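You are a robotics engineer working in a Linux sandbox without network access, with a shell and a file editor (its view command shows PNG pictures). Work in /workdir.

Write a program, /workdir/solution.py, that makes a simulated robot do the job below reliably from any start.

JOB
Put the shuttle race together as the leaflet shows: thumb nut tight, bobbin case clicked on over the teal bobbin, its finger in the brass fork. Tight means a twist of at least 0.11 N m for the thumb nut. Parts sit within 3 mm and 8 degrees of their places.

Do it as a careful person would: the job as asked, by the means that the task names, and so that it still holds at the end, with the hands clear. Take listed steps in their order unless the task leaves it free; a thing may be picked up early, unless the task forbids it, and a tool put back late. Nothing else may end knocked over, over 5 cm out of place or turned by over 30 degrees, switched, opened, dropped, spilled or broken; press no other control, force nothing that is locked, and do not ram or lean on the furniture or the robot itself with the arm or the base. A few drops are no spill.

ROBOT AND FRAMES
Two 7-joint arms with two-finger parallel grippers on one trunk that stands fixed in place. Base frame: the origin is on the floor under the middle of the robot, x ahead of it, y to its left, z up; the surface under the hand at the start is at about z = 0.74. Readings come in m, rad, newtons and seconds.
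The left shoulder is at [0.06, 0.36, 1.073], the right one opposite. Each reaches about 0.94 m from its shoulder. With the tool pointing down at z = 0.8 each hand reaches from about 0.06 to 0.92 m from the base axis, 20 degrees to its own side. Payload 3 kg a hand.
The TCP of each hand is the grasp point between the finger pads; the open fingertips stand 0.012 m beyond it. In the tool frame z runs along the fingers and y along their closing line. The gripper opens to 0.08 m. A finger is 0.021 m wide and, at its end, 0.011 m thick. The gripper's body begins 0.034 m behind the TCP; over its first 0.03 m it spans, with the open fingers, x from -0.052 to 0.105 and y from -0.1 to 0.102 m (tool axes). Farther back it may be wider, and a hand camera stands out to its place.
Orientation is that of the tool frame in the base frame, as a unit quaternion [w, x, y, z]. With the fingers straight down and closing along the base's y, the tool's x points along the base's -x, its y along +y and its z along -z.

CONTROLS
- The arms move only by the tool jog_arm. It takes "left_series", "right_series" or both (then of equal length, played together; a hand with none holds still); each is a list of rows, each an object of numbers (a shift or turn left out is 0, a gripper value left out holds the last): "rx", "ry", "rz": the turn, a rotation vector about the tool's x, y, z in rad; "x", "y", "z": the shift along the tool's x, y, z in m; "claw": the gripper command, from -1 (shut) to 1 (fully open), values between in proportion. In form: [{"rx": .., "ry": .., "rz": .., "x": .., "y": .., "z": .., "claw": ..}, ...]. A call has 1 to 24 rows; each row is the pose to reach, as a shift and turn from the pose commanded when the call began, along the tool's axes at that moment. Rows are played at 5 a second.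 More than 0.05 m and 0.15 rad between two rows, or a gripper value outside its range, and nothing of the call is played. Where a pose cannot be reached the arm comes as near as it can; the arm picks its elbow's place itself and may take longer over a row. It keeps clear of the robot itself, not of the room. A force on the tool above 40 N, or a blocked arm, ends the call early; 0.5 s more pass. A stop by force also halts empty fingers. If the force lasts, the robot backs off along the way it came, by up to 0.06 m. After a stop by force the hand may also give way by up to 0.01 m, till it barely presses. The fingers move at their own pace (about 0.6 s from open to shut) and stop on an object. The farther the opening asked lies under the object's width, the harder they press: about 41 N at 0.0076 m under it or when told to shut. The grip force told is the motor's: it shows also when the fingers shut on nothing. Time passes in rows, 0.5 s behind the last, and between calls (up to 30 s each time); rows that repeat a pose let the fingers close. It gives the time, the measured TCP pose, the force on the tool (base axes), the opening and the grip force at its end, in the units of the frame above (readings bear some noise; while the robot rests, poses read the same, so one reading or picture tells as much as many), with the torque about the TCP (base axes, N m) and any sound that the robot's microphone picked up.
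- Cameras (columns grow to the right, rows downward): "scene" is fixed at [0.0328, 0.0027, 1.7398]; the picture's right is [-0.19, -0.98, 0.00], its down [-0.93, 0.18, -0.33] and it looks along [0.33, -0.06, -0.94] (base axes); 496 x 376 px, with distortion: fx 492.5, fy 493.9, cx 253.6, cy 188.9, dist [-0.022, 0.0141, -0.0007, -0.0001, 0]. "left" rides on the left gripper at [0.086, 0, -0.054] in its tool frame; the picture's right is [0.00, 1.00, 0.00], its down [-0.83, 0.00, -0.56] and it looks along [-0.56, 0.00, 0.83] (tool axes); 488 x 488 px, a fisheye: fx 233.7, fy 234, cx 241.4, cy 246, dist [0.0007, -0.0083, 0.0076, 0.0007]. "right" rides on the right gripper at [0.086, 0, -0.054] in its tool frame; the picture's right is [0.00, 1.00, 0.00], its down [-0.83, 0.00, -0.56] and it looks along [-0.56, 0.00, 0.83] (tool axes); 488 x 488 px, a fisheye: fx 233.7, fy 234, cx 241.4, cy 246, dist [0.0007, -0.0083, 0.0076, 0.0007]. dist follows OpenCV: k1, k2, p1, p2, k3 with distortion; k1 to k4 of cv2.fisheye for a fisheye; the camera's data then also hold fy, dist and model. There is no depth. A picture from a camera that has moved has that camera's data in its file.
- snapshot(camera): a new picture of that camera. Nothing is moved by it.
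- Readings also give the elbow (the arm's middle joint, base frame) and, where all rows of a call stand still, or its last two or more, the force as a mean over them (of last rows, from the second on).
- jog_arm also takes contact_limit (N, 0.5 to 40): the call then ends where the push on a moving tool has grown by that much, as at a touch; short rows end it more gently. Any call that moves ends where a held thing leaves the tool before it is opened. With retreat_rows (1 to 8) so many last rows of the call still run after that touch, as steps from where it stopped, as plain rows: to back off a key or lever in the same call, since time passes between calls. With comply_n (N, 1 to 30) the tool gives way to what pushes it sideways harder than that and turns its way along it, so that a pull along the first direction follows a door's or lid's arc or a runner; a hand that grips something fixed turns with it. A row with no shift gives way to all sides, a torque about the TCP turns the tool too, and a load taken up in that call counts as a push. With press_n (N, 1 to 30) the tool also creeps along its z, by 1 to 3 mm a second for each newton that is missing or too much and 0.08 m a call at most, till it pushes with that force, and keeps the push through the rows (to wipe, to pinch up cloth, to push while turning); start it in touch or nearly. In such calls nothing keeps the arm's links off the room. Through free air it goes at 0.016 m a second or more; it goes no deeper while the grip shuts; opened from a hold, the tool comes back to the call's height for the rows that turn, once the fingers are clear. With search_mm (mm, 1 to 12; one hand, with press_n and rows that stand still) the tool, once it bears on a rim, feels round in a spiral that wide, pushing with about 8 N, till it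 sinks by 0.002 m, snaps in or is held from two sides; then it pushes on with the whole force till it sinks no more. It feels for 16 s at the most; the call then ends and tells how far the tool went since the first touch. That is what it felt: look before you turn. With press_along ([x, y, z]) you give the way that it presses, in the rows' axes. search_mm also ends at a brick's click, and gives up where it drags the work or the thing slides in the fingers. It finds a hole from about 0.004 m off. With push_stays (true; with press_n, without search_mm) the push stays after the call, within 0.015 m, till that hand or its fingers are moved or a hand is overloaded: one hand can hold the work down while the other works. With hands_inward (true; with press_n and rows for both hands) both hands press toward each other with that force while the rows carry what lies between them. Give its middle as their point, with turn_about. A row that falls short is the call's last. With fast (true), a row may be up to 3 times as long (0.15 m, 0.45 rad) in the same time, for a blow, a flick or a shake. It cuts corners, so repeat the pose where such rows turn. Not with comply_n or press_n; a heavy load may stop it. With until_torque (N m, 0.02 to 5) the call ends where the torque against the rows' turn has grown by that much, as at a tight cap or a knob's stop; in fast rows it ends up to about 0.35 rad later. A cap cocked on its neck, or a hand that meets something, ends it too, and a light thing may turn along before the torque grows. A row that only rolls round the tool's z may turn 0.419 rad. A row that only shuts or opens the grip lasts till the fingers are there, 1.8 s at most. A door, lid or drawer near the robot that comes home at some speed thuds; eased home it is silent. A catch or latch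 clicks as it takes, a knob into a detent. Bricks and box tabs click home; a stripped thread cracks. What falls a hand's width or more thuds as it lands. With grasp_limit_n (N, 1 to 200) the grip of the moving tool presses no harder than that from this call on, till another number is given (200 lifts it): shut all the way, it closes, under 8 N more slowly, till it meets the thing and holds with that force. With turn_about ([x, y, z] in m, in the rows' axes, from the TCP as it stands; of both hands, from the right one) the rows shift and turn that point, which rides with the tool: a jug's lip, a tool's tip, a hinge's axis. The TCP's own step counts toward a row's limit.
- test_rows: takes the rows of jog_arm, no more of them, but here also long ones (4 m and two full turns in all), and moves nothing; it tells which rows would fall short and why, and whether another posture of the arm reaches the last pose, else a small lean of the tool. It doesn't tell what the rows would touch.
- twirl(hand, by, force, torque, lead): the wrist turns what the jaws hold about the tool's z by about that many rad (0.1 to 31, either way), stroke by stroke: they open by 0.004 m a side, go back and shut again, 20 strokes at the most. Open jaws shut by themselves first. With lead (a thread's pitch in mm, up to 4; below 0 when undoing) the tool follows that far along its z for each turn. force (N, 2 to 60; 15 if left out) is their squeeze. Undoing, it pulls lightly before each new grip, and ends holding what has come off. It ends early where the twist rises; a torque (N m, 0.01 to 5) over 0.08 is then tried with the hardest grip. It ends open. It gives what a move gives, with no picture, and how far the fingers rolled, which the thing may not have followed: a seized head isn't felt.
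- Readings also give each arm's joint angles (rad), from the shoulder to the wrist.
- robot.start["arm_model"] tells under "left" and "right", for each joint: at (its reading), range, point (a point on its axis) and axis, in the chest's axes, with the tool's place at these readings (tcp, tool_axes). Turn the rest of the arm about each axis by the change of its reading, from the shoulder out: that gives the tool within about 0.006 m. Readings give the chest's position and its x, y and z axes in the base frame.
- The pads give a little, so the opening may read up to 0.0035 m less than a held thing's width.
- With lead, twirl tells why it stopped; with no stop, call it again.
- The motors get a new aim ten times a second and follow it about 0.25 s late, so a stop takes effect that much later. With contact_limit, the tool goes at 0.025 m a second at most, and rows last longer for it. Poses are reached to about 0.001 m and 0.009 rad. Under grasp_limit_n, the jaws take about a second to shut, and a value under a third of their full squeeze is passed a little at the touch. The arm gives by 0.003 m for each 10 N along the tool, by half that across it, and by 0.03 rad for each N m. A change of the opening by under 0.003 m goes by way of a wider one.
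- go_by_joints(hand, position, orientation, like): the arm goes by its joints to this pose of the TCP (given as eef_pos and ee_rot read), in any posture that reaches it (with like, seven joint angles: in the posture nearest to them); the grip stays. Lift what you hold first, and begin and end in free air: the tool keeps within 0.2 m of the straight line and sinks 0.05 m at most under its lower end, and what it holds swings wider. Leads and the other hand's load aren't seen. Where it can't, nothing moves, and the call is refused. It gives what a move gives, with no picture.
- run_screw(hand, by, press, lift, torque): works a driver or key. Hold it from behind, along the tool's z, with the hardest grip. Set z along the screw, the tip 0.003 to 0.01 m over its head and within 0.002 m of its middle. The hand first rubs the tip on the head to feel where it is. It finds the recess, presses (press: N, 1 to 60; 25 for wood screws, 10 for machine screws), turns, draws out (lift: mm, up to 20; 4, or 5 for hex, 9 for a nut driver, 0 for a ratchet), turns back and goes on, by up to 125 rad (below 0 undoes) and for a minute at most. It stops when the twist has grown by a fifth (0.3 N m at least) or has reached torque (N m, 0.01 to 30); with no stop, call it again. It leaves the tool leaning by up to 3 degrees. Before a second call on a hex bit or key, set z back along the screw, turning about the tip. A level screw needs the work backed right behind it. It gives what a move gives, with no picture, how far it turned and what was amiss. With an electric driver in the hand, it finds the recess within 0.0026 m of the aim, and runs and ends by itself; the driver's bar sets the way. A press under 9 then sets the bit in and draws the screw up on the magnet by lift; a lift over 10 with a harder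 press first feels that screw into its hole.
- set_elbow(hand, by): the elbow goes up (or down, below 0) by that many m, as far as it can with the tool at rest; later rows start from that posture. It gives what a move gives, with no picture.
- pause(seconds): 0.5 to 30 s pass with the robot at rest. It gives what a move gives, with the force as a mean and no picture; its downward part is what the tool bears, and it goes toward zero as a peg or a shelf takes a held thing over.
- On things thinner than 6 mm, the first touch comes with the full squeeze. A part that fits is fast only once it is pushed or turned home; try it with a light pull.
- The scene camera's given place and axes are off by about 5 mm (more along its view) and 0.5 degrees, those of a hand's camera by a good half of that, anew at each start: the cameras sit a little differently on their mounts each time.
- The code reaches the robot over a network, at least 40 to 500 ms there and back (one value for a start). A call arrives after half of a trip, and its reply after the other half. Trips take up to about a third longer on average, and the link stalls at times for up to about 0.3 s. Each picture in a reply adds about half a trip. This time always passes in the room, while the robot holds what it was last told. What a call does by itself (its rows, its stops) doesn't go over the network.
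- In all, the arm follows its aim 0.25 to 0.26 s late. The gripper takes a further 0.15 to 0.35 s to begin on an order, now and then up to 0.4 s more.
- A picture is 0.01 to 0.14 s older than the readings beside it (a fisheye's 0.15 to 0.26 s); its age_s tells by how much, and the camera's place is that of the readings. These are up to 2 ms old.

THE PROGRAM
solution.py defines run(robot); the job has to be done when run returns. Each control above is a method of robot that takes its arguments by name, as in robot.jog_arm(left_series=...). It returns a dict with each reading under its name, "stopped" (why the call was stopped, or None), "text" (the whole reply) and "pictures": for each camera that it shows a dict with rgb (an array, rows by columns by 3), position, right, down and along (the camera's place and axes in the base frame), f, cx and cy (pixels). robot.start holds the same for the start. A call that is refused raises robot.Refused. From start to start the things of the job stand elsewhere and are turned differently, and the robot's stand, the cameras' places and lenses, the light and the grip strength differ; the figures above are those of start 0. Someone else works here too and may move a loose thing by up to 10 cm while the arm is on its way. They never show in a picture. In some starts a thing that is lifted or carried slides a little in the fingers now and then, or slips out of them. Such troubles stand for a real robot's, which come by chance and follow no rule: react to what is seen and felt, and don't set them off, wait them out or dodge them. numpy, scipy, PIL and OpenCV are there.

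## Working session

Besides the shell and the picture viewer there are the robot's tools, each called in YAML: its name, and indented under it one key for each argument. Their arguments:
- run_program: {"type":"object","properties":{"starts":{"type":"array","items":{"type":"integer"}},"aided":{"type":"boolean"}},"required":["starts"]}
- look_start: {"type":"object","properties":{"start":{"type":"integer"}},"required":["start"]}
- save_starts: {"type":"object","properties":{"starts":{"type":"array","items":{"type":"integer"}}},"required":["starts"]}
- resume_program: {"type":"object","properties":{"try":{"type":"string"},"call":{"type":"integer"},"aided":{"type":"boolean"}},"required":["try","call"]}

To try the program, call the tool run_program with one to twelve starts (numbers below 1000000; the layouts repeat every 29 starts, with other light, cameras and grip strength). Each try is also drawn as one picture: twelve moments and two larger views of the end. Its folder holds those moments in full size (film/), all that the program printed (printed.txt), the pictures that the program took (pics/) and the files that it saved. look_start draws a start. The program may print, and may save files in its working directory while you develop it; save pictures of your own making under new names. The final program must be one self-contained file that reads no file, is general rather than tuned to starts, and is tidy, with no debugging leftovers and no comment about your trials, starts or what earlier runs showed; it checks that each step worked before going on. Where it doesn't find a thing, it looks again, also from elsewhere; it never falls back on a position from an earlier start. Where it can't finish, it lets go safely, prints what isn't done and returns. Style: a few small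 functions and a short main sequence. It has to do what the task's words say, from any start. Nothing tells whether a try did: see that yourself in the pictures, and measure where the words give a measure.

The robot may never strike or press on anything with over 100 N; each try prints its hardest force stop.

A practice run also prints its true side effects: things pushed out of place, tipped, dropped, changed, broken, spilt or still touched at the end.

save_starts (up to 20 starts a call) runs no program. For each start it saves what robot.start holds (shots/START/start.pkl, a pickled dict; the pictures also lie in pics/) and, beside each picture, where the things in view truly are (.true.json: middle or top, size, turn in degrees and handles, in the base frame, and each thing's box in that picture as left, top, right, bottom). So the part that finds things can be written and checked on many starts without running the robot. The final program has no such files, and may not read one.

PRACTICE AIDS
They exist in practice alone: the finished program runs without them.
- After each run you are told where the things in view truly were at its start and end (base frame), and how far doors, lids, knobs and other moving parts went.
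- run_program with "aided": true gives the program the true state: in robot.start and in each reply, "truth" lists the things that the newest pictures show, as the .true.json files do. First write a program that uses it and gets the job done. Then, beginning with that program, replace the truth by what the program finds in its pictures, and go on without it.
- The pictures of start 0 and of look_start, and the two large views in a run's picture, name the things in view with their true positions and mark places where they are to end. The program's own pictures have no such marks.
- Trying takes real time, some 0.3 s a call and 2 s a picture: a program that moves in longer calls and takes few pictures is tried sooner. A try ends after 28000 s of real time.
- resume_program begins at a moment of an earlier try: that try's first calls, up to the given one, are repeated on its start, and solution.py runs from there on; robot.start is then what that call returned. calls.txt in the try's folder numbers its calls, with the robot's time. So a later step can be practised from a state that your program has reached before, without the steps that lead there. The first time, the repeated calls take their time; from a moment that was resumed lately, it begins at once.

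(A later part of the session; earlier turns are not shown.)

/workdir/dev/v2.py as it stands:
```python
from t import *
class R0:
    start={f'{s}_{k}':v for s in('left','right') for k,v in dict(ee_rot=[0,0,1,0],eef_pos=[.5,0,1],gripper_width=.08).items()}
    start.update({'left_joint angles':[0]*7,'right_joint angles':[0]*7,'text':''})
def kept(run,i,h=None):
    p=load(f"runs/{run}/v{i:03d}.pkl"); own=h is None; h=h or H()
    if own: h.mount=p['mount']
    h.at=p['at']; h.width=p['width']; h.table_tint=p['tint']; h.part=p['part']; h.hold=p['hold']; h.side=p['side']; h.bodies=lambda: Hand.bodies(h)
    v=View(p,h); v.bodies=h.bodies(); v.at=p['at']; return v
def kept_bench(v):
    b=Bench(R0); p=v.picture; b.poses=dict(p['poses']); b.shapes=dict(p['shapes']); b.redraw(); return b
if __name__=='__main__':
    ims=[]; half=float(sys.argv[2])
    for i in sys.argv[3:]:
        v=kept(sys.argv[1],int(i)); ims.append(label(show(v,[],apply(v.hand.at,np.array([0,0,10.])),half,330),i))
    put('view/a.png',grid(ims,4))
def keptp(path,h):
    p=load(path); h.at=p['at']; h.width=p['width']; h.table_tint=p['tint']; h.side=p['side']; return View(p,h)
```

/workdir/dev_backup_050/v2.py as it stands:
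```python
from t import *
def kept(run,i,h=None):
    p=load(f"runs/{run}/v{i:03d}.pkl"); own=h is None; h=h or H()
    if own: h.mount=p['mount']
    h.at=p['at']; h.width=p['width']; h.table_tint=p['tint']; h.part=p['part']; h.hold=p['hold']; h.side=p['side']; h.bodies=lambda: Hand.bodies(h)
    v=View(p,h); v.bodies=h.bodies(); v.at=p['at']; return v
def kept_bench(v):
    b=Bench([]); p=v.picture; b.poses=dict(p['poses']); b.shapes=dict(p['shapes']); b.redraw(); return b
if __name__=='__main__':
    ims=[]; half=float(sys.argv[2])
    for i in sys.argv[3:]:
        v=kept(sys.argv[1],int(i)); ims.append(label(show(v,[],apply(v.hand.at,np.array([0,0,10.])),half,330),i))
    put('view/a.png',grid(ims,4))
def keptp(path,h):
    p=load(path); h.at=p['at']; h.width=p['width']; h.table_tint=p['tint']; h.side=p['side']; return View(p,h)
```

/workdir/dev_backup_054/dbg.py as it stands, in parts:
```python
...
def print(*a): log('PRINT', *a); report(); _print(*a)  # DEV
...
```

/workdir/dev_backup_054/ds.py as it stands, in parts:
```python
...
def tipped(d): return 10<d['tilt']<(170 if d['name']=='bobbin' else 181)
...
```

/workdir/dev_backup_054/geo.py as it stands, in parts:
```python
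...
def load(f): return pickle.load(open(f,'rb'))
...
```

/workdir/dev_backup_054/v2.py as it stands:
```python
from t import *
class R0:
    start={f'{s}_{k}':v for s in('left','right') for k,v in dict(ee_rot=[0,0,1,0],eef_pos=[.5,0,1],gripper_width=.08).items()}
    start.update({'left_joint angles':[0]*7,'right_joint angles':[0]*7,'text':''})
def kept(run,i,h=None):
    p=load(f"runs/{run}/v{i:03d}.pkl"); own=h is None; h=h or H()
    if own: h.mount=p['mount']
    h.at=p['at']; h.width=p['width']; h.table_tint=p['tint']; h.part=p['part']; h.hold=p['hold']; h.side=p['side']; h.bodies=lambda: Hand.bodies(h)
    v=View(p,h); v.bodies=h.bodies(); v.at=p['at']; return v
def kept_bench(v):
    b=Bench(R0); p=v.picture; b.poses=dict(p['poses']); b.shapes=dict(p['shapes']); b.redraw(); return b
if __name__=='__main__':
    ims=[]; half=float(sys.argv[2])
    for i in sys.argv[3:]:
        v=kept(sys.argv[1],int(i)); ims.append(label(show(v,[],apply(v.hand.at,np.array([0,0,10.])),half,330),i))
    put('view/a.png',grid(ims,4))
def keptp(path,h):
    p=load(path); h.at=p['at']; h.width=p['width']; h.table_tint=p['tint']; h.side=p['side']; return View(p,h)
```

```bash
cd /workdir; cat > dev/r4.py <<'E'
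from ds import *
import os
D=pickle.load(open('dev/ds.pkl','rb'))
C={int(f[:-4]):pickle.load(open('/tmp/cand/'+f,'rb')) for f in os.listdir('/tmp/cand')}
def good(d,r):
    t=d['tilt']; l=r['lean']
    if d['name']=='bobbin': t=min(t,180-t); l=min(l,180-l)
    return norm(r['e'][:2])<4 and abs(r['e'][2])<6 and abs(l-t)<14
def kind(d): return 'far' if d['d']>60 else 'tipped' if tipped(d) else 'up'
def merit(r,w=0.2):
    askew=not r['stage'].endswith('flat')
    lv=np.hypot(*r['seat'][:2])<2.7 and abs(r['seat'][2])<.1 and not askew
    return r['s']+w*np.mean(r['c'])-0.03*askew-(r['lean']>30)*(0.02+0.02*max(r['sunk']-2,0))+0.1*lv
if __name__=='__main__':
    for k in sorted(C,key=lambda k:(kind(D[k]),D[k]['name'],D[k]['run'],D[k]['i'])):
        d=D[k]
        if kind(d)!=sys.argv[1]: continue
        R=C[k]; g=[r for r in R if good(d,r)]; bad=[r for r in R if not good(d,r)]
        f=lambda r: f"{merit(r):.2f} s{r['s']:.2f} c{r['c'][0]:.2f},{r['c'][1]:.2f} l{r['lean']:3.0f} g{r['gap']:4.1f} e{norm(r['e'][:2]):4.1f},{r['e'][2]:4.1f} {r['stage']:7}" if r else ' '*55
        G=max(g,key=merit,default=None); B=max(bad,key=merit,default=None)
        pre=max([merit(r) for r in g if r['stage'][0]!='C'],default=0)
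        print(f"{k:4} {d['run'][1:3]}_{d['run'][9:]:3} {d['i']:3} {d['name']:6} t{d['tilt']:3.0f} r{norm(d['rel'][:2]):3.0f}|{pre:.2f} {f(G)}|{f(B)}", '' if G and (not B or merit(G)>merit(B)) else '*')
E
python3 dev/r4.py tipped
```

```text
1258 54_13   34 bobbin t 90 r169|0.49 0.50 s0.42 c0.73,0.54 l 90 g-1.7 e 0.9,-1.4 C11    |0.29 s0.23 c0.44,0.42 l 11 g-2.7 e 1.6,-5.1 A0rest  
1259 54_13   36 bobbin t 90 r169|0.48 0.52 s0.44 c0.74,0.58 l 91 g-1.1 e 0.7,-0.8 C10    |0.30 s0.21 c0.46,0.41 l  0 g-0.0 e 1.3,-4.3 A0flat  
1260 54_13   38 bobbin t 90 r169|0.48 0.51 s0.43 c0.71,0.57 l 91 g-0.6 e 0.7,-0.3 C00    |0.29 s0.21 c0.44,0.40 l  0 g-0.0 e 1.5,-4.3 A0flat  
1350 54_20   47 bobbin t 90 r 73|0.42 0.47 s0.42 c0.63,0.32 l 88 g-2.0 e 0.6,-1.6 C10    |0.30 s0.25 c0.44,0.34 l 30 g-0.6 e 0.8,-0.6 B2up    
1351 54_20   49 bobbin t 90 r 73|0.44 0.45 s0.41 c0.58,0.30 l 88 g-2.1 e 0.5,-1.7 C11    |0.30 s0.26 c0.40,0.31 l 26 g 0.2 e 1.4,-0.2 B2up    
1352 54_20   51 bobbin t 90 r 73|0.44 0.44 s0.41 c0.54,0.31 l 92 g-2.3 e 0.3,-1.8 C10    |0.29 s0.24 c0.47,0.32 l 17 g-5.2 e 3.9,-6.7 B7rest  
1411 54_5    41 bobbin t 90 r103|0.51 0.54 s0.46 c0.70,0.55 l 90 g-2.0 e 0.7,-1.8 C00    |0.32 s0.27 c0.42,0.40 l 13 g-2.6 e 2.1,-4.7 B4rest  
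1412 54_5    43 bobbin t 90 r103|0.52 0.54 s0.46 c0.71,0.58 l 91 g-0.8 e 0.4,-0.5 C00    |0.33 s0.27 c0.45,0.43 l 15 g-3.1 e 1.5,-5.0 B2rest  
1413 54_5    45 bobbin t 90 r103|0.48 0.51 s0.44 c0.67,0.53 l 89 g-2.1 e 0.9,-1.7 C11    |0.31 s0.26 c0.42,0.40 l 28 g 0.6 e 2.2, 0.4 B2up    
1446 54_9    59 bobbin t 90 r147|0.55 0.57 s0.50 c0.67,0.48 l 90 g-1.3 e 0.4,-1.0 C10    |0.29 s0.20 c0.46,0.41 l  0 g-0.0 e 1.3,-4.3 A0flat  
1447 54_9    61 bobbin t 90 r147|0.53 0.54 s0.46 c0.72,0.54 l 91 g-1.1 e 0.4,-0.8 C01    |0.30 s0.25 c0.42,0.41 l 25 g 1.3 e 2.4, 0.7 B2up    
  53 43_93   54 case   t 90 r142|0.49 0.50 s0.43 c0.65,0.51 l 89 g-0.1 e 0.2,-0.4 C10    |0.48 s0.41 c0.66,0.50 l 88 g-0.1 e 6.0, 8.3 C01     
  54 43_93   58 case   t 90 r120|0.50 0.50 s0.46 c0.53,0.39 l 88 g-0.5 e 0.3,-0.6 C10    |0.42 s0.39 c0.45,0.35 l 88 g-0.3 e10.3,-0.2 B10up   
 104 44_14   74 case   t 90 r128|0.48 0.49 s0.41 c0.70,0.60 l 91 g 0.1 e 0.8,-0.1 C10    |0.46 s0.38 c0.68,0.60 l 94 g-0.4 e 5.3, 8.2 B2rest  
 792 51_20   57 case   t 29 r149|0.68 0.75 s0.61 c0.80,0.94 l 28 g-0.6 e 0.6,-0.6 C11    |0.63 s0.51 c0.72,0.84 l 28 g-0.4 e10.8,-6.0 C01     
 971 53_116  70 case   t180 r 97|0.72 0.72 s0.61 c0.94,0.65 l179 g-1.5 e 0.8,-0.9 B0rest |0.70 s0.60 c0.88,0.63 l179 g-1.5 e 7.4,-1.0 C11     
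 972 53_116  74 case   t 90 r142|0.52 0.54 s0.50 c0.63,0.29 l 90 g 0.7 e 0.4, 0.4 C00    |0.46 s0.43 c0.59,0.28 l 90 g 0.8 e 5.7, 8.9 C01     
 973 53_116  76 case   t 90 r142|0.54 0.54 s0.49 c0.61,0.42 l 90 g 0.4 e 0.4, 0.2 C00    |0.47 s0.43 c0.55,0.40 l 90 g-2.2 e10.3,-0.6 B8rest  
1128 53_122  83 case   t 90 r144|0.55 0.55 s0.48 c0.68,0.49 l 89 g 0.0 e 0.4,-0.1 C00    |0.47 s0.42 c0.63,0.39 l 93 g-0.0 e 4.8, 8.5 C01     
1174 53_124  61 case   t 27 r  2|0.22 0.59 s0.54 c0.42,0.32 l 27 g-8.4 e 0.4, 0.9 C10    |0.31 s0.20 c-0.06,0.21 l  0 g-13.1 e 5.7,-8.3 seatflat 
1177 53_124  68 case   t 27 r  2|0.26 0.58 s0.54 c0.42,0.30 l 27 g-8.7 e 0.6, 1.2 C10    |0.32 s0.21 c-0.07,0.22 l  0 g-13.1 e 5.6,-8.3 seatflat 
1183 53_124  80 case   t 27 r  2|0.35 0.65 s0.58 c0.42,0.59 l 27 g-8.6 e 0.1, 0.6 C00    |0.53 s0.47 c0.32,0.56 l 27 g-8.8 e10.2,-4.2 C11     
1184 53_124  90 case   t 27 r  2|0.29 0.63 s0.57 c0.48,0.38 l 28 g-8.5 e 0.2, 0.7 C10    |0.57 s0.51 c0.54,0.37 l 28 g-8.6 e10.8,-3.3 C00     
1188 53_124  98 case   t 27 r  2|0.21 0.63 s0.58 c0.38,0.45 l 27 g-8.6 e 0.3, 0.6 C11    |0.53 s0.48 c0.34,0.45 l 27 g-8.6 e10.4,-3.9 C10     
1189 53_124 100 case   t 27 r  2|0.28 0.45 s0.40 c0.52,0.32 l 28 g-8.5 e 2.6, 1.4 C10    |0.50 s0.44 c0.50,0.40 l 28 g-9.2 e10.7,-2.8 C11     *
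1190 53_124 110 case   t 27 r  2|0.34 0.64 s0.59 c0.47,0.36 l 27 g-8.7 e 0.1, 0.5 C11    |0.41 s0.35 c0.50,0.34 l 28 g-8.9 e 9.8,-0.8 C01     
1192 53_124 114 case   t 27 r  2|0.34 0.65 s0.59 c0.33,0.58 l 27 g-8.3 e 0.7, 0.9 C10    |0.55 s0.49 c0.35,0.56 l 27 g-8.4 e 9.8,-3.7 C11     
1194 53_124 118 case   t 27 r  2|0.38 0.67 s0.60 c0.66,0.25 l 28 g-8.4 e 0.3, 0.9 C10    |0.59 s0.53 c0.64,0.24 l 28 g-8.3 e10.5,-3.1 C01     
1195 53_124 120 case   t 27 r  2|0.33 0.62 s0.57 c0.45,0.38 l 27 g-8.5 e 0.3, 0.7 C10    |0.45 s0.39 c0.55,0.33 l 27 g-8.5 e 5.1, 1.3 C01     
1246 54_1   108 case   t180 r 80|0.73 0.73 s0.62 c0.98,0.69 l179 g-1.8 e 0.5,-1.2 B0rest |0.69 s0.58 c0.90,0.67 l179 g-1.7 e 9.0,-1.2 C01     
1247 54_1   110 case   t180 r 80|0.74 0.74 s0.63 c0.94,0.64 l179 g-1.5 e 0.6,-0.9 C00    |0.71 s0.61 c0.88,0.62 l179 g-1.3 e 9.0,-0.8 A1rest  
1248 54_1   112 case   t180 r 80|0.76 0.76 s0.65 c0.96,0.67 l179 g-1.4 e 0.6,-0.8 B0rest |0.73 s0.63 c0.89,0.64 l179 g-1.1 e 9.8,-0.6 B8up    
1249 54_1   116 case   t 90 r122|0.46 0.47 s0.41 c0.68,0.39 l 90 g 0.2 e 0.7, 0.4 C10    |0.46 s0.42 c0.61,0.36 l 90 g 1.1 e 7.0, 9.0 C11     
1252 54_1   128 case   t 14 r  7|0.66 0.66 s0.63 c0.18,0.39 l 14 g-10.9 e 0.5, 0.4 A0up   |0.52 s0.50 c0.11,0.32 l 15 g-11.1 e11.6, 1.9 C11     
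1278 54_13  102 case   t 90 r159|0.50 0.50 s0.43 c0.65,0.58 l 88 g-0.3 e 1.6,-0.3 B4rest |0.44 s0.37 c0.64,0.54 l 92 g 0.3 e 5.4, 8.6 C01     
1279 54_13  104 case   t 90 r159|0.50 0.50 s0.45 c0.59,0.44 l 90 g 1.1 e 0.6, 0.8 C00    |0.44 s0.39 c0.60,0.44 l 90 g-1.3 e10.3, 0.2 B10rest 
1364 54_20   90 case   t 90 r 77|0.00                                                        |0.24 s0.12 c0.68,0.53 l  0 g-0.0 e50.1,-1.0 A0flat  *
1365 54_20   92 case   t 90 r 77|0.00                                                        |0.25 s0.20 c0.59,0.45 l176 g 4.8 e42.7, 5.1 B6up    *
1366 54_20   94 case   t 90 r 77|0.00                                                        |0.40 s0.35 c0.56,0.42 l 90 g-0.3 e 4.6, 7.8 B5up    *
1367 54_20   96 case   t 90 r 77|0.00                                                        |0.26 s0.20 c0.63,0.43 l172 g 2.8 e50.1, 2.7 C01     *
1401 54_24  132 case   t 13 r 10|0.52 0.71 s0.60 c0.71,0.70 l 13 g-0.4 e 0.4, 0.3 C10    |0.50 s0.41 c0.65,0.57 l 14 g-0.5 e 8.7, 0.5 C01     
1402 54_24  134 case   t 13 r 10|0.73 0.75 s0.64 c0.64,0.73 l 13 g-0.2 e 0.4, 0.6 C11    |0.55 s0.46 c0.54,0.65 l 13 g-0.4 e11.0,-0.5 C01     
1432 54_5   110 case   t 90 r122|0.51 0.51 s0.47 c0.57,0.36 l 89 g-0.2 e 0.3,-0.3 C00    |0.36 s0.31 c0.62,0.38 l 96 g-1.4 e 3.1, 7.0 C01     
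1433 54_5   112 case   t 90 r122|0.00                                                        |0.46 s0.41 c0.61,0.37 l 92 g-0.0 e 6.7, 8.2 C00     *
1434 54_5   114 case   t 90 r122|0.00                                                        |0.44 s0.40 c0.56,0.34 l 95 g 0.3 e 5.8, 9.0 C01     *
1464 54_9   118 case   t131 r 57|0.00                                                        |0.36 s0.31 c0.51,0.52 l 92 g 3.7 e 4.6, 9.1 C11     *
1465 54_9   120 case   t131 r 57|0.00                                                        |0.33 s0.28 c0.51,0.54 l 87 g-0.7 e 4.5, 4.9 B11rest *
1466 54_9   122 case   t131 r 57|0.00                                                        |0.42 s0.35 c0.66,0.57 l 46 g-0.5 e 1.8, 2.3 C01     *
 467 47_12   22 hook   t 19 r363|0.75 0.75 s0.62 c0.79,0.75 l 19 g 0.4 e 0.2, 0.7 A0rest |0.54 s0.51 c0.80,0.72 l170 g-5.8 e 2.9,-11.8 A0rest  
 740 51_17   25 hook   t 31 r392|0.55 0.56 s0.42 c0.85,0.84 l 29 g 0.5 e 0.6, 0.2 C00    |0.40 s0.27 c0.86,0.74 l 10 g-4.9 e 0.7,-3.1 A0up    
 741 51_17   28 hook   t 31 r392|0.40 0.40 s0.37 c0.47,0.19 l 28 g-0.1 e 0.5, 0.3 A0rest |0.54 s0.60 c0.45,0.17 l150 g-11.5 e 5.9,-11.1 C01     *
 796 51_8    22 hook   t 40 r 79|0.44 0.46 s0.40 c0.58,0.50 l 44 g-0.8 e 0.6,-0.5 C11    |0.36 s0.31 c0.52,0.46 l159 g-11.8 e 5.3,-9.7 B1up    
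 808 51_8    59 hook   t 40 r 79|0.67 0.69 s0.62 c0.60,0.65 l 39 g 0.3 e 0.7, 0.0 C10    |0.42 s0.39 c0.48,0.38 l 37 g 0.7 e 4.1, 2.1 B6up    
 817 51_8    87 hook   t 40 r 79|0.65 0.65 s0.59 c0.55,0.57 l 40 g 0.1 e 0.6,-0.1 C11    |0.41 s0.41 c0.51,0.55 l153 g-14.2 e 6.8,-12.2 C01     
 826 51_8   115 hook   t 40 r 79|0.58 0.59 s0.54 c0.52,0.45 l 41 g-0.5 e 0.7,-0.7 C11    |0.37 s0.37 c0.54,0.47 l152 g-14.3 e 7.2,-12.0 C01     
1039 53_120  22 hook   t 11 r466|0.62 0.62 s0.50 c0.79,0.75 l 11 g 0.3 e 0.7, 0.7 A0rest |0.56 s0.58 c0.80,0.70 l177 g-8.0 e 1.5,-13.2 C00     
1223 54_1    39 hook   t 32 r 71|0.38 0.45 s0.44 c0.19,0.41 l 32 g-0.0 e 0.3, 0.3 C11    |0.26 s0.20 c0.23,0.32 l  0 g-14.3 e 4.5,-7.3 A0flat  
1224 54_1    41 hook   t 32 r 71|0.39 0.45 s0.44 c0.24,0.38 l 32 g-0.1 e 0.2, 0.2 C11    |0.26 s0.24 c0.22,0.35 l 16 g-2.8 e 1.8, 0.2 C01     
1225 54_1    43 hook   t 32 r 71|0.39 0.46 s0.45 c0.21,0.42 l 32 g 0.2 e 0.3, 0.5 C11    |0.25 s0.23 c0.23,0.33 l  5 g-7.8 e 5.9,-1.4 A0up    
1254 54_13   23 hook   t 25 r 41|0.24 0.24 s0.20 c0.33,0.41 l 23 g 1.4 e 2.2,-1.5 B4rest |0.35 s0.33 c0.33,0.39 l170 g-2.2 e 2.8,-11.2 C00     *
1255 54_13   25 hook   t 25 r 41|0.27 0.46 s0.40 c0.37,0.46 l 26 g 0.8 e 0.4,-1.2 C01    |0.38 s0.36 c0.33,0.37 l171 g-1.5 e 3.1,-10.7 C00     
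1256 54_13   27 hook   t 25 r 41|0.00                                                        |0.32 s0.33 c0.34,0.30 l169 g-3.0 e 3.4,-12.4 C00     *
1285 54_17   30 hook   t 25 r 66|0.55 0.55 s0.51 c0.58,0.12 l 24 g 0.4 e 0.3, 0.1 C10    |0.32 s0.38 c0.60,0.12 l159 g-6.4 e 3.3,-12.9 B1rest  
1286 54_17   32 hook   t 25 r 66|0.44 0.44 s0.40 c0.37,0.36 l 21 g-0.0 e 0.5,-0.5 A0rest |0.37 s0.42 c0.38,0.38 l157 g-5.9 e 4.1,-12.4 C01     
1309 54_2    36 hook   t 13 r165|0.48 0.56 s0.42 c0.88,0.83 l 12 g 0.1 e 0.7, 0.3 C11    |0.41 s0.46 c0.84,0.81 l162 g-10.0 e 4.5,-12.6 C10     
1310 54_2    38 hook   t 13 r165|0.45 0.61 s0.46 c0.93,0.83 l 12 g-0.0 e 0.9, 0.1 C01    |0.37 s0.24 c0.89,0.74 l 27 g-4.5 e 5.9,-0.7 B0rest  
1343 54_20   23 hook   t 26 r 60|0.55 0.56 s0.48 c0.60,0.49 l 25 g 0.5 e 0.8,-0.5 C11    |0.32 s0.23 c0.54,0.30 l  0 g-14.3 e 4.5,-8.3 A0flat  
1344 54_20   25 hook   t 26 r 60|0.58 0.59 s0.51 c0.59,0.51 l 25 g 0.7 e 0.8,-0.3 C00    |0.36 s0.43 c0.57,0.53 l147 g-8.6 e 6.9,-11.8 C01     
1405 54_5    23 hook   t122 r241|0.44 0.55 s0.53 c0.14,0.58 l123 g 0.1 e 0.9,-0.4 C00    |0.18 s0.19 c0.09,0.34 l178 g 3.2 e 3.9,-2.1 B5rest  
1406 54_5    25 hook   t122 r241|0.53 0.53 s0.50 c0.17,0.56 l123 g 0.3 e 0.5,-0.2 B1rest |0.19 s0.19 c0.10,0.34 l174 g 0.0 e 4.3,-5.2 C01     
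1407 54_5    27 hook   t122 r241|0.45 0.56 s0.54 c0.16,0.50 l123 g 0.9 e 0.6, 0.5 C11    |0.18 s0.19 c0.10,0.28 l178 g 4.2 e 3.2,-1.1 B10up   
1012 53_119  48 nut    t180 r 65|0.67 0.68 s0.57 c0.77,0.77 l179 g 0.5 e 0.4, 0.2 C01    |0.55 s0.40 c0.74,0.74 l  0 g-0.0 e 1.1,-0.0 A0flat  
1013 53_119  52 nut    t 90 r130|0.39 0.39 s0.31 c0.64,0.69 l 94 g 0.4 e 2.0, 0.6 B3rest |0.49 s0.37 c0.71,0.80 l  8 g-0.6 e 0.8,-1.5 C01     *
1024 53_119  83 nut    t 90 r130|0.38 0.38 s0.31 c0.64,0.68 l 98 g-2.8 e 1.5,-2.1 B0rest |0.41 s0.33 c0.63,0.68 l164 g-0.8 e 0.8,-0.8 C01     *
1031 53_119 105 nut    t 90 r130|0.36 0.36 s0.28 c0.66,0.64 l 93 g 2.2 e 0.9, 2.3 B0up   |0.40 s0.31 c0.65,0.68 l175 g-1.4 e 2.1,-3.1 C00     *
1115 53_122  50 nut    t 90 r 76|0.45 0.49 s0.37 c0.80,0.87 l 90 g 0.9 e 0.5, 0.6 C11    |0.40 s0.28 c0.65,0.80 l 11 g 0.9 e 0.5, 0.3 B10rest 
1116 53_122  52 nut    t 90 r 76|0.51 0.52 s0.40 c0.81,0.87 l 94 g-0.5 e 0.6,-0.3 C00    |0.40 s0.30 c0.67,0.82 l178 g 3.1 e 0.7, 0.9 B6up    
1117 53_122  55 nut    t 90 r 76|0.46 0.47 s0.35 c0.77,0.88 l 95 g-1.0 e 1.1,-0.6 C10    |0.41 s0.31 c0.66,0.85 l177 g 2.4 e 0.9, 0.4 C01     
1142 53_123  55 nut    t 90 r321|0.42 0.62 s0.53 c0.70,0.64 l 89 g 1.5 e 0.5, 1.2 C11    |0.42 s0.35 c0.56,0.49 l  7 g-1.2 e 0.6,-2.2 A0rest  
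1143 53_123  58 nut    t 90 r321|0.52 0.58 s0.49 c0.85,0.56 l 88 g 1.6 e 0.3, 1.3 C10    |0.44 s0.35 c0.69,0.43 l 14 g-2.6 e 0.1,-2.8 B2rest  
1144 53_123  60 nut    t 90 r321|0.50 0.54 s0.43 c0.89,0.78 l 86 g 0.4 e 0.4, 0.2 C11    |0.45 s0.37 c0.81,0.49 l 85 g 7.9 e 0.6, 7.8 C01     
1145 53_123  62 nut    t 90 r321|0.45 0.54 s0.46 c0.69,0.63 l 89 g 1.4 e 0.5, 1.1 C10    |0.43 s0.32 c0.57,0.52 l  0 g-0.0 e 0.3,-2.0 A0flat  
1151 53_123  82 nut    t 90 r321|0.43 0.45 s0.36 c0.78,0.61 l104 g 1.9 e 1.6, 3.1 C00    |0.44 s0.35 c0.79,0.60 l105 g 1.9 e 2.2, 3.2 C00     
1159 53_123 106 nut    t 90 r321|0.41 0.48 s0.38 c0.86,0.64 l 93 g 0.0 e 0.2, 0.1 C11    |0.43 s0.34 c0.81,0.77 l106 g-2.7 e 1.5,-1.2 C10     
1240 54_1    91 nut    t180 r108|0.71 0.71 s0.60 c0.80,0.75 l179 g 1.3 e 0.1, 1.0 B4rest |0.49 s0.37 c0.77,0.73 l 13 g-1.1 e 0.5, 0.7 B8rest  
1241 54_1    93 nut    t180 r108|0.72 0.74 s0.62 c0.88,0.77 l179 g 0.1 e 0.3,-0.0 C00    |0.58 s0.46 c0.82,0.74 l 11 g-2.7 e 0.3,-1.2 B7rest  
1242 54_1    95 nut    t180 r108|0.73 0.74 s0.63 c0.86,0.76 l179 g 0.9 e 0.1, 0.7 C11    |0.52 s0.39 c0.79,0.74 l 12 g-2.4 e 0.3,-0.9 B10rest 
1243 54_1    99 nut    t 90 r120|0.52 0.53 s0.42 c0.75,0.82 l 93 g-0.8 e 0.7,-0.7 C10    |0.40 s0.29 c0.60,0.72 l 13 g 0.9 e 1.1, 0.6 A0up    
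1244 54_1   101 nut    t 90 r120|0.53 0.54 s0.43 c0.80,0.84 l 93 g-0.3 e 0.7,-0.2 C00    |0.41 s0.27 c0.61,0.74 l  0 g-0.0 e 0.3,-2.0 A0flat  
1270 54_13   77 nut    t 90 r443|0.49 0.55 s0.44 c0.83,0.78 l 85 g 0.4 e 1.1,-0.5 C10    |0.45 s0.33 c0.75,0.76 l  7 g 0.7 e 1.1,-1.1 B3rest  
1271 54_13   79 nut    t 90 r443|0.45 0.57 s0.46 c0.79,0.77 l 88 g 1.2 e 0.2, 0.1 C11    |0.47 s0.35 c0.76,0.77 l  5 g 0.5 e 1.1,-1.5 A0rest  
1272 54_13   81 nut    t 90 r443|0.50 0.56 s0.45 c0.85,0.78 l 84 g 1.3 e 0.6, 0.3 C00    |0.44 s0.34 c0.73,0.79 l172 g 1.4 e 2.1,-0.6 C01     
1301 54_17   91 nut    t 90 r104|0.35 0.35 s0.27 c0.68,0.60 l 88 g 4.8 e 0.5, 4.5 B8up   |0.48 s0.37 c0.70,0.73 l  9 g 0.3 e 1.0,-0.5 C01     *
1302 54_17   93 nut    t 90 r104|0.55 0.57 s0.46 c0.79,0.82 l 86 g 0.1 e 0.9,-0.1 C10    |0.44 s0.33 c0.68,0.78 l  9 g 0.8 e 0.3, 0.0 A0up    
1303 54_17   95 nut    t 90 r104|0.33 0.33 s0.26 c0.68,0.57 l 95 g 4.3 e 1.7, 4.6 B0up   |0.47 s0.35 c0.70,0.78 l  9 g 0.0 e 0.7,-0.7 A0up    *
1330 54_2   109 nut    t 90 r 51|0.50 0.51 s0.40 c0.72,0.88 l 91 g 0.2 e 0.5, 0.0 C11    |0.43 s0.31 c0.63,0.83 l  7 g-0.2 e 0.5,-1.3 A0up    
1331 54_2   111 nut    t 90 r 51|0.46 0.48 s0.36 c0.76,0.88 l 90 g 0.3 e 0.6, 0.1 C11    |0.45 s0.30 c0.69,0.83 l  0 g-8.3 e 0.7,-2.0 A0flat  
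1332 54_2   113 nut    t 90 r 51|0.48 0.50 s0.39 c0.75,0.85 l 89 g 1.8 e 0.3, 1.5 C01    |0.43 s0.28 c0.69,0.82 l  0 g 0.0 e 0.5,-2.0 A0flat  
1360 54_20   79 nut    t 90 r133|0.55 0.56 s0.47 c0.71,0.77 l 88 g 1.0 e 0.5, 0.8 C00    |0.44 s0.32 c0.69,0.78 l 10 g-0.7 e 1.4,-1.4 A0rest  
1361 54_20   81 nut    t 90 r133|0.54 0.57 s0.47 c0.75,0.76 l 86 g 0.2 e 0.9,-0.0 C11    |0.44 s0.33 c0.66,0.75 l  9 g-0.0 e 0.8,-0.8 A0rest  
1362 54_20   83 nut    t 90 r133|0.52 0.56 s0.46 c0.73,0.78 l 87 g 0.3 e 0.8, 0.1 C11    |0.47 s0.36 c0.65,0.76 l  7 g 0.1 e 0.9,-0.8 C01     
1395 54_24  115 nut    t180 r171|0.63 0.63 s0.53 c0.76,0.73 l179 g 0.7 e 0.2, 0.4 C10    |0.47 s0.37 c0.67,0.69 l 12 g-1.4 e 1.3, 0.1 A0rest  
1396 54_24  117 nut    t180 r171|0.71 0.74 s0.62 c0.88,0.76 l179 g-0.4 e 0.4,-0.6 C10    |0.51 s0.39 c0.88,0.66 l 18 g-5.4 e 2.3,-3.2 B8rest  
1397 54_24  119 nut    t180 r171|0.65 0.66 s0.54 c0.89,0.76 l178 g-0.6 e 0.3,-0.7 C11    |0.47 s0.34 c0.87,0.67 l 17 g-5.7 e 2.1,-3.6 B10rest 
1398 54_24  123 nut    t 90 r180|0.34 0.34 s0.27 c0.65,0.51 l 96 g 3.8 e 0.9, 4.2 B3up   |0.47 s0.36 c0.72,0.67 l  7 g-0.5 e 0.9,-1.5 C11     *
1399 54_24  125 nut    t 90 r180|0.33 0.33 s0.26 c0.65,0.49 l104 g 3.3 e 1.1, 4.5 B2up   |0.47 s0.37 c0.68,0.63 l  9 g 0.3 e 0.1,-0.5 C00     *
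1424 54_5    83 nut    t180 r149|0.75 0.75 s0.66 c0.59,0.80 l179 g-0.4 e 0.5,-0.7 C00    |0.53 s0.42 c0.58,0.81 l  4 g-6.2 e 0.7,-5.7 A0rest  
1425 54_5    85 nut    t180 r149|0.72 0.73 s0.63 c0.71,0.78 l178 g 0.3 e 0.6, 0.2 C00    |0.52 s0.40 c0.68,0.80 l  7 g-4.8 e 1.1,-3.9 B9rest  
1426 54_5    87 nut    t180 r149|0.77 0.77 s0.66 c0.77,0.78 l180 g 0.2 e 0.2,-0.1 B6rest |0.55 s0.42 c0.76,0.78 l  4 g-6.2 e 0.9,-5.6 B9rest  
1458 54_9   101 nut    t180 r385|0.69 0.70 s0.62 c0.46,0.82 l179 g 0.4 e 0.5, 0.2 C10    |0.50 s0.40 c0.42,0.81 l 10 g-4.6 e 0.9,-3.3 B8rest  
1459 54_9   103 nut    t180 r385|0.73 0.73 s0.62 c0.83,0.77 l179 g 0.0 e 0.4,-0.2 B2up   |0.55 s0.42 c0.80,0.74 l  5 g-6.0 e 0.7,-5.3 A0rest  
1460 54_9   105 nut    t180 r385|0.72 0.72 s0.61 c0.82,0.80 l179 g 0.0 e 0.4,-0.2 B3up   |0.55 s0.42 c0.80,0.74 l  4 g-5.9 e 0.5,-5.3 B10rest 
1461 54_9   109 nut    t 90 r497|0.52 0.52 s0.41 c0.81,0.84 l 91 g-0.8 e 0.7,-0.9 C11    |0.44 s0.33 c0.63,0.78 l  4 g 0.5 e 1.2,-0.9 B4rest  
1462 54_9   111 nut    t 90 r497|0.53 0.55 s0.43 c0.83,0.85 l 93 g-0.8 e 0.2,-0.8 C11    |0.46 s0.35 c0.63,0.79 l  5 g-0.2 e 1.1,-1.6 B4rest  
 503 47_15   43 ring   t 16 r339|0.82 0.82 s0.67 c0.90,0.88 l 15 g-0.4 e 0.7, 0.5 B0rest |0.36 s0.24 c0.59,0.59 l  0 g-11.2 e 1.8,-6.8 A1flat  
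 515 47_3    38 ring   t 19 r250|0.76 0.76 s0.63 c0.87,0.80 l 19 g-0.1 e 0.4,-0.5 C10    |0.33 s0.22 c0.69,0.46 l  0 g-11.2 e 1.1,-8.8 A1flat  
 552 47_7    38 ring   t 15 r398|0.83 0.83 s0.69 c0.87,0.80 l 14 g-0.1 e 0.4,-0.2 C10    |0.36 s0.24 c0.70,0.51 l  0 g-11.2 e 1.2,-6.8 A1flat  
 645 49_3    32 ring   t 19 r250|0.76 0.76 s0.63 c0.86,0.80 l 18 g-0.3 e 0.5,-0.5 C10    |0.32 s0.21 c0.67,0.46 l  0 g-11.2 e 1.8,-8.8 A1flat  
 683 50_15   36 ring   t 16 r340|0.80 0.80 s0.65 c0.91,0.88 l 16 g-0.2 e 0.5, 0.4 B2rest |0.34 s0.22 c0.60,0.60 l  0 g-11.2 e 2.3,-6.8 A1flat  
 691 50_3    32 ring   t 19 r250|0.77 0.77 s0.63 c0.87,0.79 l 18 g-0.4 e 0.4,-0.7 A1rest |0.32 s0.21 c0.67,0.47 l  0 g-11.2 e 1.9,-8.8 A0flat  
 786 51_20   36 ring   t 16 r152|0.70 0.70 s0.57 c0.85,0.79 l 16 g-0.2 e 0.7,-0.7 C00    |0.31 s0.20 c0.71,0.40 l  0 g-9.0 e 0.5,-8.6 A0flat  
 907 52_26   35 ring   t 14 r292|0.74 0.74 s0.61 c0.85,0.78 l 14 g 0.2 e 0.5, 0.3 C10    |0.32 s0.21 c0.65,0.44 l  0 g-11.2 e 0.4,-9.8 A1flat  
1009 53_119  34 ring   t 19 r250|0.74 0.74 s0.61 c0.86,0.79 l 19 g-0.0 e 0.6,-0.4 B1rest |0.31 s0.20 c0.63,0.46 l  0 g-11.2 e 1.6,-8.8 A1flat  
1137 53_123  38 ring   t 15 r398|0.67 0.67 s0.54 c0.87,0.80 l 15 g 0.0 e 0.4,-0.1 C10    |0.33 s0.20 c0.70,0.57 l  0 g-11.2 e 1.5,-6.8 A0flat  
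1138 53_123  42 ring   t 20 r195|0.64 0.64 s0.50 c0.85,0.79 l 20 g-0.5 e 0.7,-0.3 A0rest |0.32 s0.22 c0.63,0.41 l  0 g-11.2 e 0.4,-8.8 A0flat  
1206 53_125  36 ring   t 23 r 71|0.73 0.73 s0.59 c0.85,0.80 l 23 g 0.2 e 0.2, 0.3 A1rest |0.29 s0.19 c0.62,0.31 l  0 g-14.3 e 0.9,-9.8 A1flat  
1207 53_125  47 ring   t 17 r  4|0.75 0.75 s0.62 c0.82,0.77 l 17 g-5.9 e 0.7, 0.0 C10    |0.38 s0.20 c0.47,0.36 l  0 g-13.3 e 2.9,-7.8 seatflat 
1264 54_13   52 ring   t 23 r 54|0.72 0.72 s0.58 c0.85,0.86 l 23 g 0.1 e 0.2, 0.3 C00    |0.26 s0.17 c0.54,0.37 l  0 g-26.3 e 3.0,-9.8 A0flat  
1265 54_13   54 ring   t 23 r 54|0.60 0.60 s0.47 c0.84,0.76 l 22 g-6.0 e 0.4, 0.1 C00    |0.35 s0.25 c0.73,0.57 l  6 g-14.4 e 1.6,-0.6 A1up    
1266 54_13   58 ring   t 22 r 54|0.68 0.68 s0.55 c0.85,0.76 l 22 g-6.3 e 0.3,-0.1 C10    |0.29 s0.21 c0.55,0.21 l  0 g-26.3 e 2.3,-9.8 A0flat  
1297 54_17   76 ring   t 24 r 55|0.78 0.78 s0.65 c0.85,0.80 l 24 g-0.1 e 0.6,-0.3 C10    |0.41 s0.33 c0.71,0.41 l  1 g-17.1 e 3.2,-2.2 A1up    
1298 54_17   78 ring   t 24 r 55|0.74 0.74 s0.61 c0.85,0.79 l 25 g 0.3 e 0.5, 0.1 B0rest |0.33 s0.24 c0.73,0.51 l  4 g-16.8 e 1.8,-2.7 A1up    
1353 54_20   53 ring   t 16 r151|0.72 0.72 s0.58 c0.86,0.83 l 16 g-0.2 e 1.0,-0.7 B9rest |0.32 s0.21 c0.71,0.43 l  0 g-9.0 e 1.4,-8.6 A0flat  
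1356 54_20   65 ring   t 22 r 54|0.74 0.74 s0.60 c0.83,0.84 l 23 g-6.2 e 1.0, 0.1 B0rest |0.33 s0.22 c0.63,0.71 l  4 g 0.2 e 1.9, 5.1 B3rest  
1357 54_20   67 ring   t 22 r 54|0.73 0.73 s0.59 c0.85,0.83 l 22 g-6.7 e 0.8,-0.2 C00    |0.37 s0.26 c0.57,0.48 l  0 g-26.3 e 2.4,-9.8 A0flat  
1417 54_5    59 ring   t 24 r 63|0.80 0.80 s0.65 c0.88,0.89 l 24 g 0.5 e 0.7, 0.0 C00    |0.33 s0.25 c0.48,0.32 l  0 g-14.3 e 3.4,-10.8 A0flat  
1418 54_5    61 ring   t 24 r 63|0.81 0.81 s0.66 c0.88,0.90 l 24 g 0.1 e 0.6,-0.2 C00    |0.34 s0.26 c0.50,0.34 l  0 g-14.3 e 2.9,-10.8 A1flat  
1419 54_5    64 ring   t 24 r 63|0.82 0.82 s0.67 c0.88,0.91 l 24 g 0.3 e 0.5,-0.0 B1rest |0.34 s0.26 c0.51,0.35 l  0 g-14.3 e 2.9,-10.8 A1flat  
1420 54_5    67 ring   t 24 r 63|0.78 0.78 s0.65 c0.85,0.76 l 24 g 0.3 e 0.7, 0.0 A1rest |0.33 s0.24 c0.62,0.27 l  0 g-14.3 e 1.4,-10.8 A1flat  
1421 54_5    70 ring   t 24 r 63|0.83 0.83 s0.69 c0.88,0.90 l 24 g-0.1 e 0.4,-0.3 A1rest |0.35 s0.26 c0.53,0.38 l  0 g-14.3 e 3.3,-10.8 A1flat  
1422 54_5    73 ring   t 24 r 63|0.79 0.79 s0.66 c0.85,0.77 l 24 g 0.3 e 0.7, 0.1 A0rest |0.32 s0.23 c0.63,0.27 l  0 g-14.3 e 1.3,-10.8 A0flat  
1453 54_9    84 ring   t 20 r 16|0.75 0.75 s0.63 c0.83,0.72 l 20 g-0.1 e 0.3,-0.4 B5rest |0.25 s0.16 c-0.04,-0.01 l  0 g-13.3 e14.8,-4.8 seatflat 
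1454 54_9    86 ring   t 20 r 16|0.69 0.69 s0.56 c0.84,0.74 l 20 g-0.1 e 0.2,-0.4 C00    |0.24 s0.14 c-0.04,-0.02 l  0 g-13.3 e14.9,-4.8 seatflat 
1455 54_9    88 ring   t 20 r 16|0.70 0.71 s0.58 c0.84,0.73 l 20 g 0.3 e 0.3,-0.2 C00    |0.25 s0.15 c-0.04,-0.02 l  0 g-13.3 e15.0,-4.8 seatflat 
```

```bash
cd /workdir; cat dev/k7.py; cat dev/t.py | head -60; python3 dev/k7.py 053_start119:51:nut 053_start119:52:nut 054_start17:90:nut 054_start17:91:nut 054_start24:122:nut 054_start24:123:nut 054_start20:89:case 054_start20:90:case 054_start20:93:case 054_start20:94:case 054_start9:117:case 054_start9:118:case 054_start13:22:hook 054_start13:23:hook 054_start5:111:case 054_start5:112:case; tail -1 /tmp/r3.log
```

```text
from v2 import *
ims=[]
for a in sys.argv[1:]:
    run,i,name=a.split(':'); i=int(i)
    for j in i-1,i:
        v=kept(run,j); tr=kept(run,i).picture['truth']; c=np.array(tr[NAME[name]]['centre'])*1000
        ims.append(label(show(v,[],c,35,250),f'{run[4:]} {j}'))
put('view/a.png',grid(ims,6))
import sys,glob,pickle,time; sys.path.insert(0,'dev')
for f in sorted(glob.glob('dev/c[0-9]_*.py')): exec(compile(open(f).read(),f,'exec'))
from geo import load,put,grid,gam
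NAME=dict(race='shuttle race',hook='shuttle hook',ring='race ring',case='bobbin case',nut='thumb nut',bobbin='teal bobbin',tray='shuttle parts tray')
class H:
    def __init__(s): s.mount=np.eye(4)
def true_pose(truth,k):
    t=truth[NAME[k]]; c=np.array(t['centre'])*1000
    return pose(c[0],c[1],t['foot_top_z'][0]*1000,rz=t['yaw']+(90 if k=='tray' else 0))@pose(y=-dict(hook=3.75,case=5.8).get(k,0))
def show(view,bodies,c,half,n=330,dots=True):
    a=c-view.eye; D=norm(a); a/=D; r=view.given[:3,0]; ex=-r+(r@a)*a; ex/=norm(ex); ey=np.cross(a,ex)
    g=((np.arange(n)+.5)/n*2-1)*half
    im=gam(cv2.remap(view.picture['rgb'],view.pixels(c+g[None,:,None]*ex+g[:,None,None]*ey).astype(np.float32),None,cv2.INTER_CUBIC),0.75).copy()
    for i,(S,T) in enumerate(bodies if dots else []):
        W=apply(T,visible_edges(S,T,view.eye,bodies[:i]+bodies[i+1:])[:,:3])-view.eye; W=W*(D/(W@a))[:,None]
        for x,y in zip(W@ex,W@ey): cv2.circle(im,(int((x/half+1)*n/2*16-8),int((y/half+1)*n/2*16-8)),12,(255,0,0),-1,cv2.LINE_AA,4)
    return im
def label(im,s):
    cv2.putText(im,s,(3,12),0,0.42,(0,0,0),3,cv2.LINE_AA); cv2.putText(im,s,(3,12),0,0.42,(255,255,0),1,cv2.LINE_AA); return im
np.set_printoptions(precision=2,suppress=True,linewidth=160)
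def mk(p,h=None):
    h=h or H(); R=np.eye(4); R[:3,:3]=p['R']; R[:3,3]=p['position']*1000-p['R']@CAMERA; h.at=R; h.side=p['side']; return View(p,h)
def rect(view,T,hx,hy,res):
    X,Y=np.meshgrid(np.arange(hx,-hx,-res)-res/2,np.arange(hy,-hy,-res)-res/2,indexing='ij')
    return cv2.remap(view.picture['rgb'],view.pixels(apply(T,np.stack([X,Y,0*X],-1))).astype(np.float32),None,cv2.INTER_CUBIC)
def start_data(s):
    ps=[load(f'data/{s}/survey{k}.pkl') for k in range(8)]; tr={}; hs=dict(left=H(),right=H())
    for p in ps: tr.update(p['truth'])
    vs=[mk(p,hs[p['side']]) for p in ps]; g=level_grid((520,0),(70,450),6)
    for h in hs.values(): h.table_tint=np.median(np.vstack([sample(v.tint,v.pixels(g))[v.sharpness(g)>0.03] for v in vs if v.hand is h]),0)
    return vs,tr,hs
def true_ground(tr):
    T=true_pose(tr,'tray')
    def ground(P):
        q=apply(inv(T),P); return TABLE+6*((abs(q[...,0])<95)&(abs(q[...,1])<115))+9*(np.hypot(q[...,0]-44,q[...,1]-48)<22)
    return ground
log=lambda *a:None; err=lambda *a:None; tell=lambda *a:''; CLOCK=[0,None]; TRUTH={}
144 143 152
```

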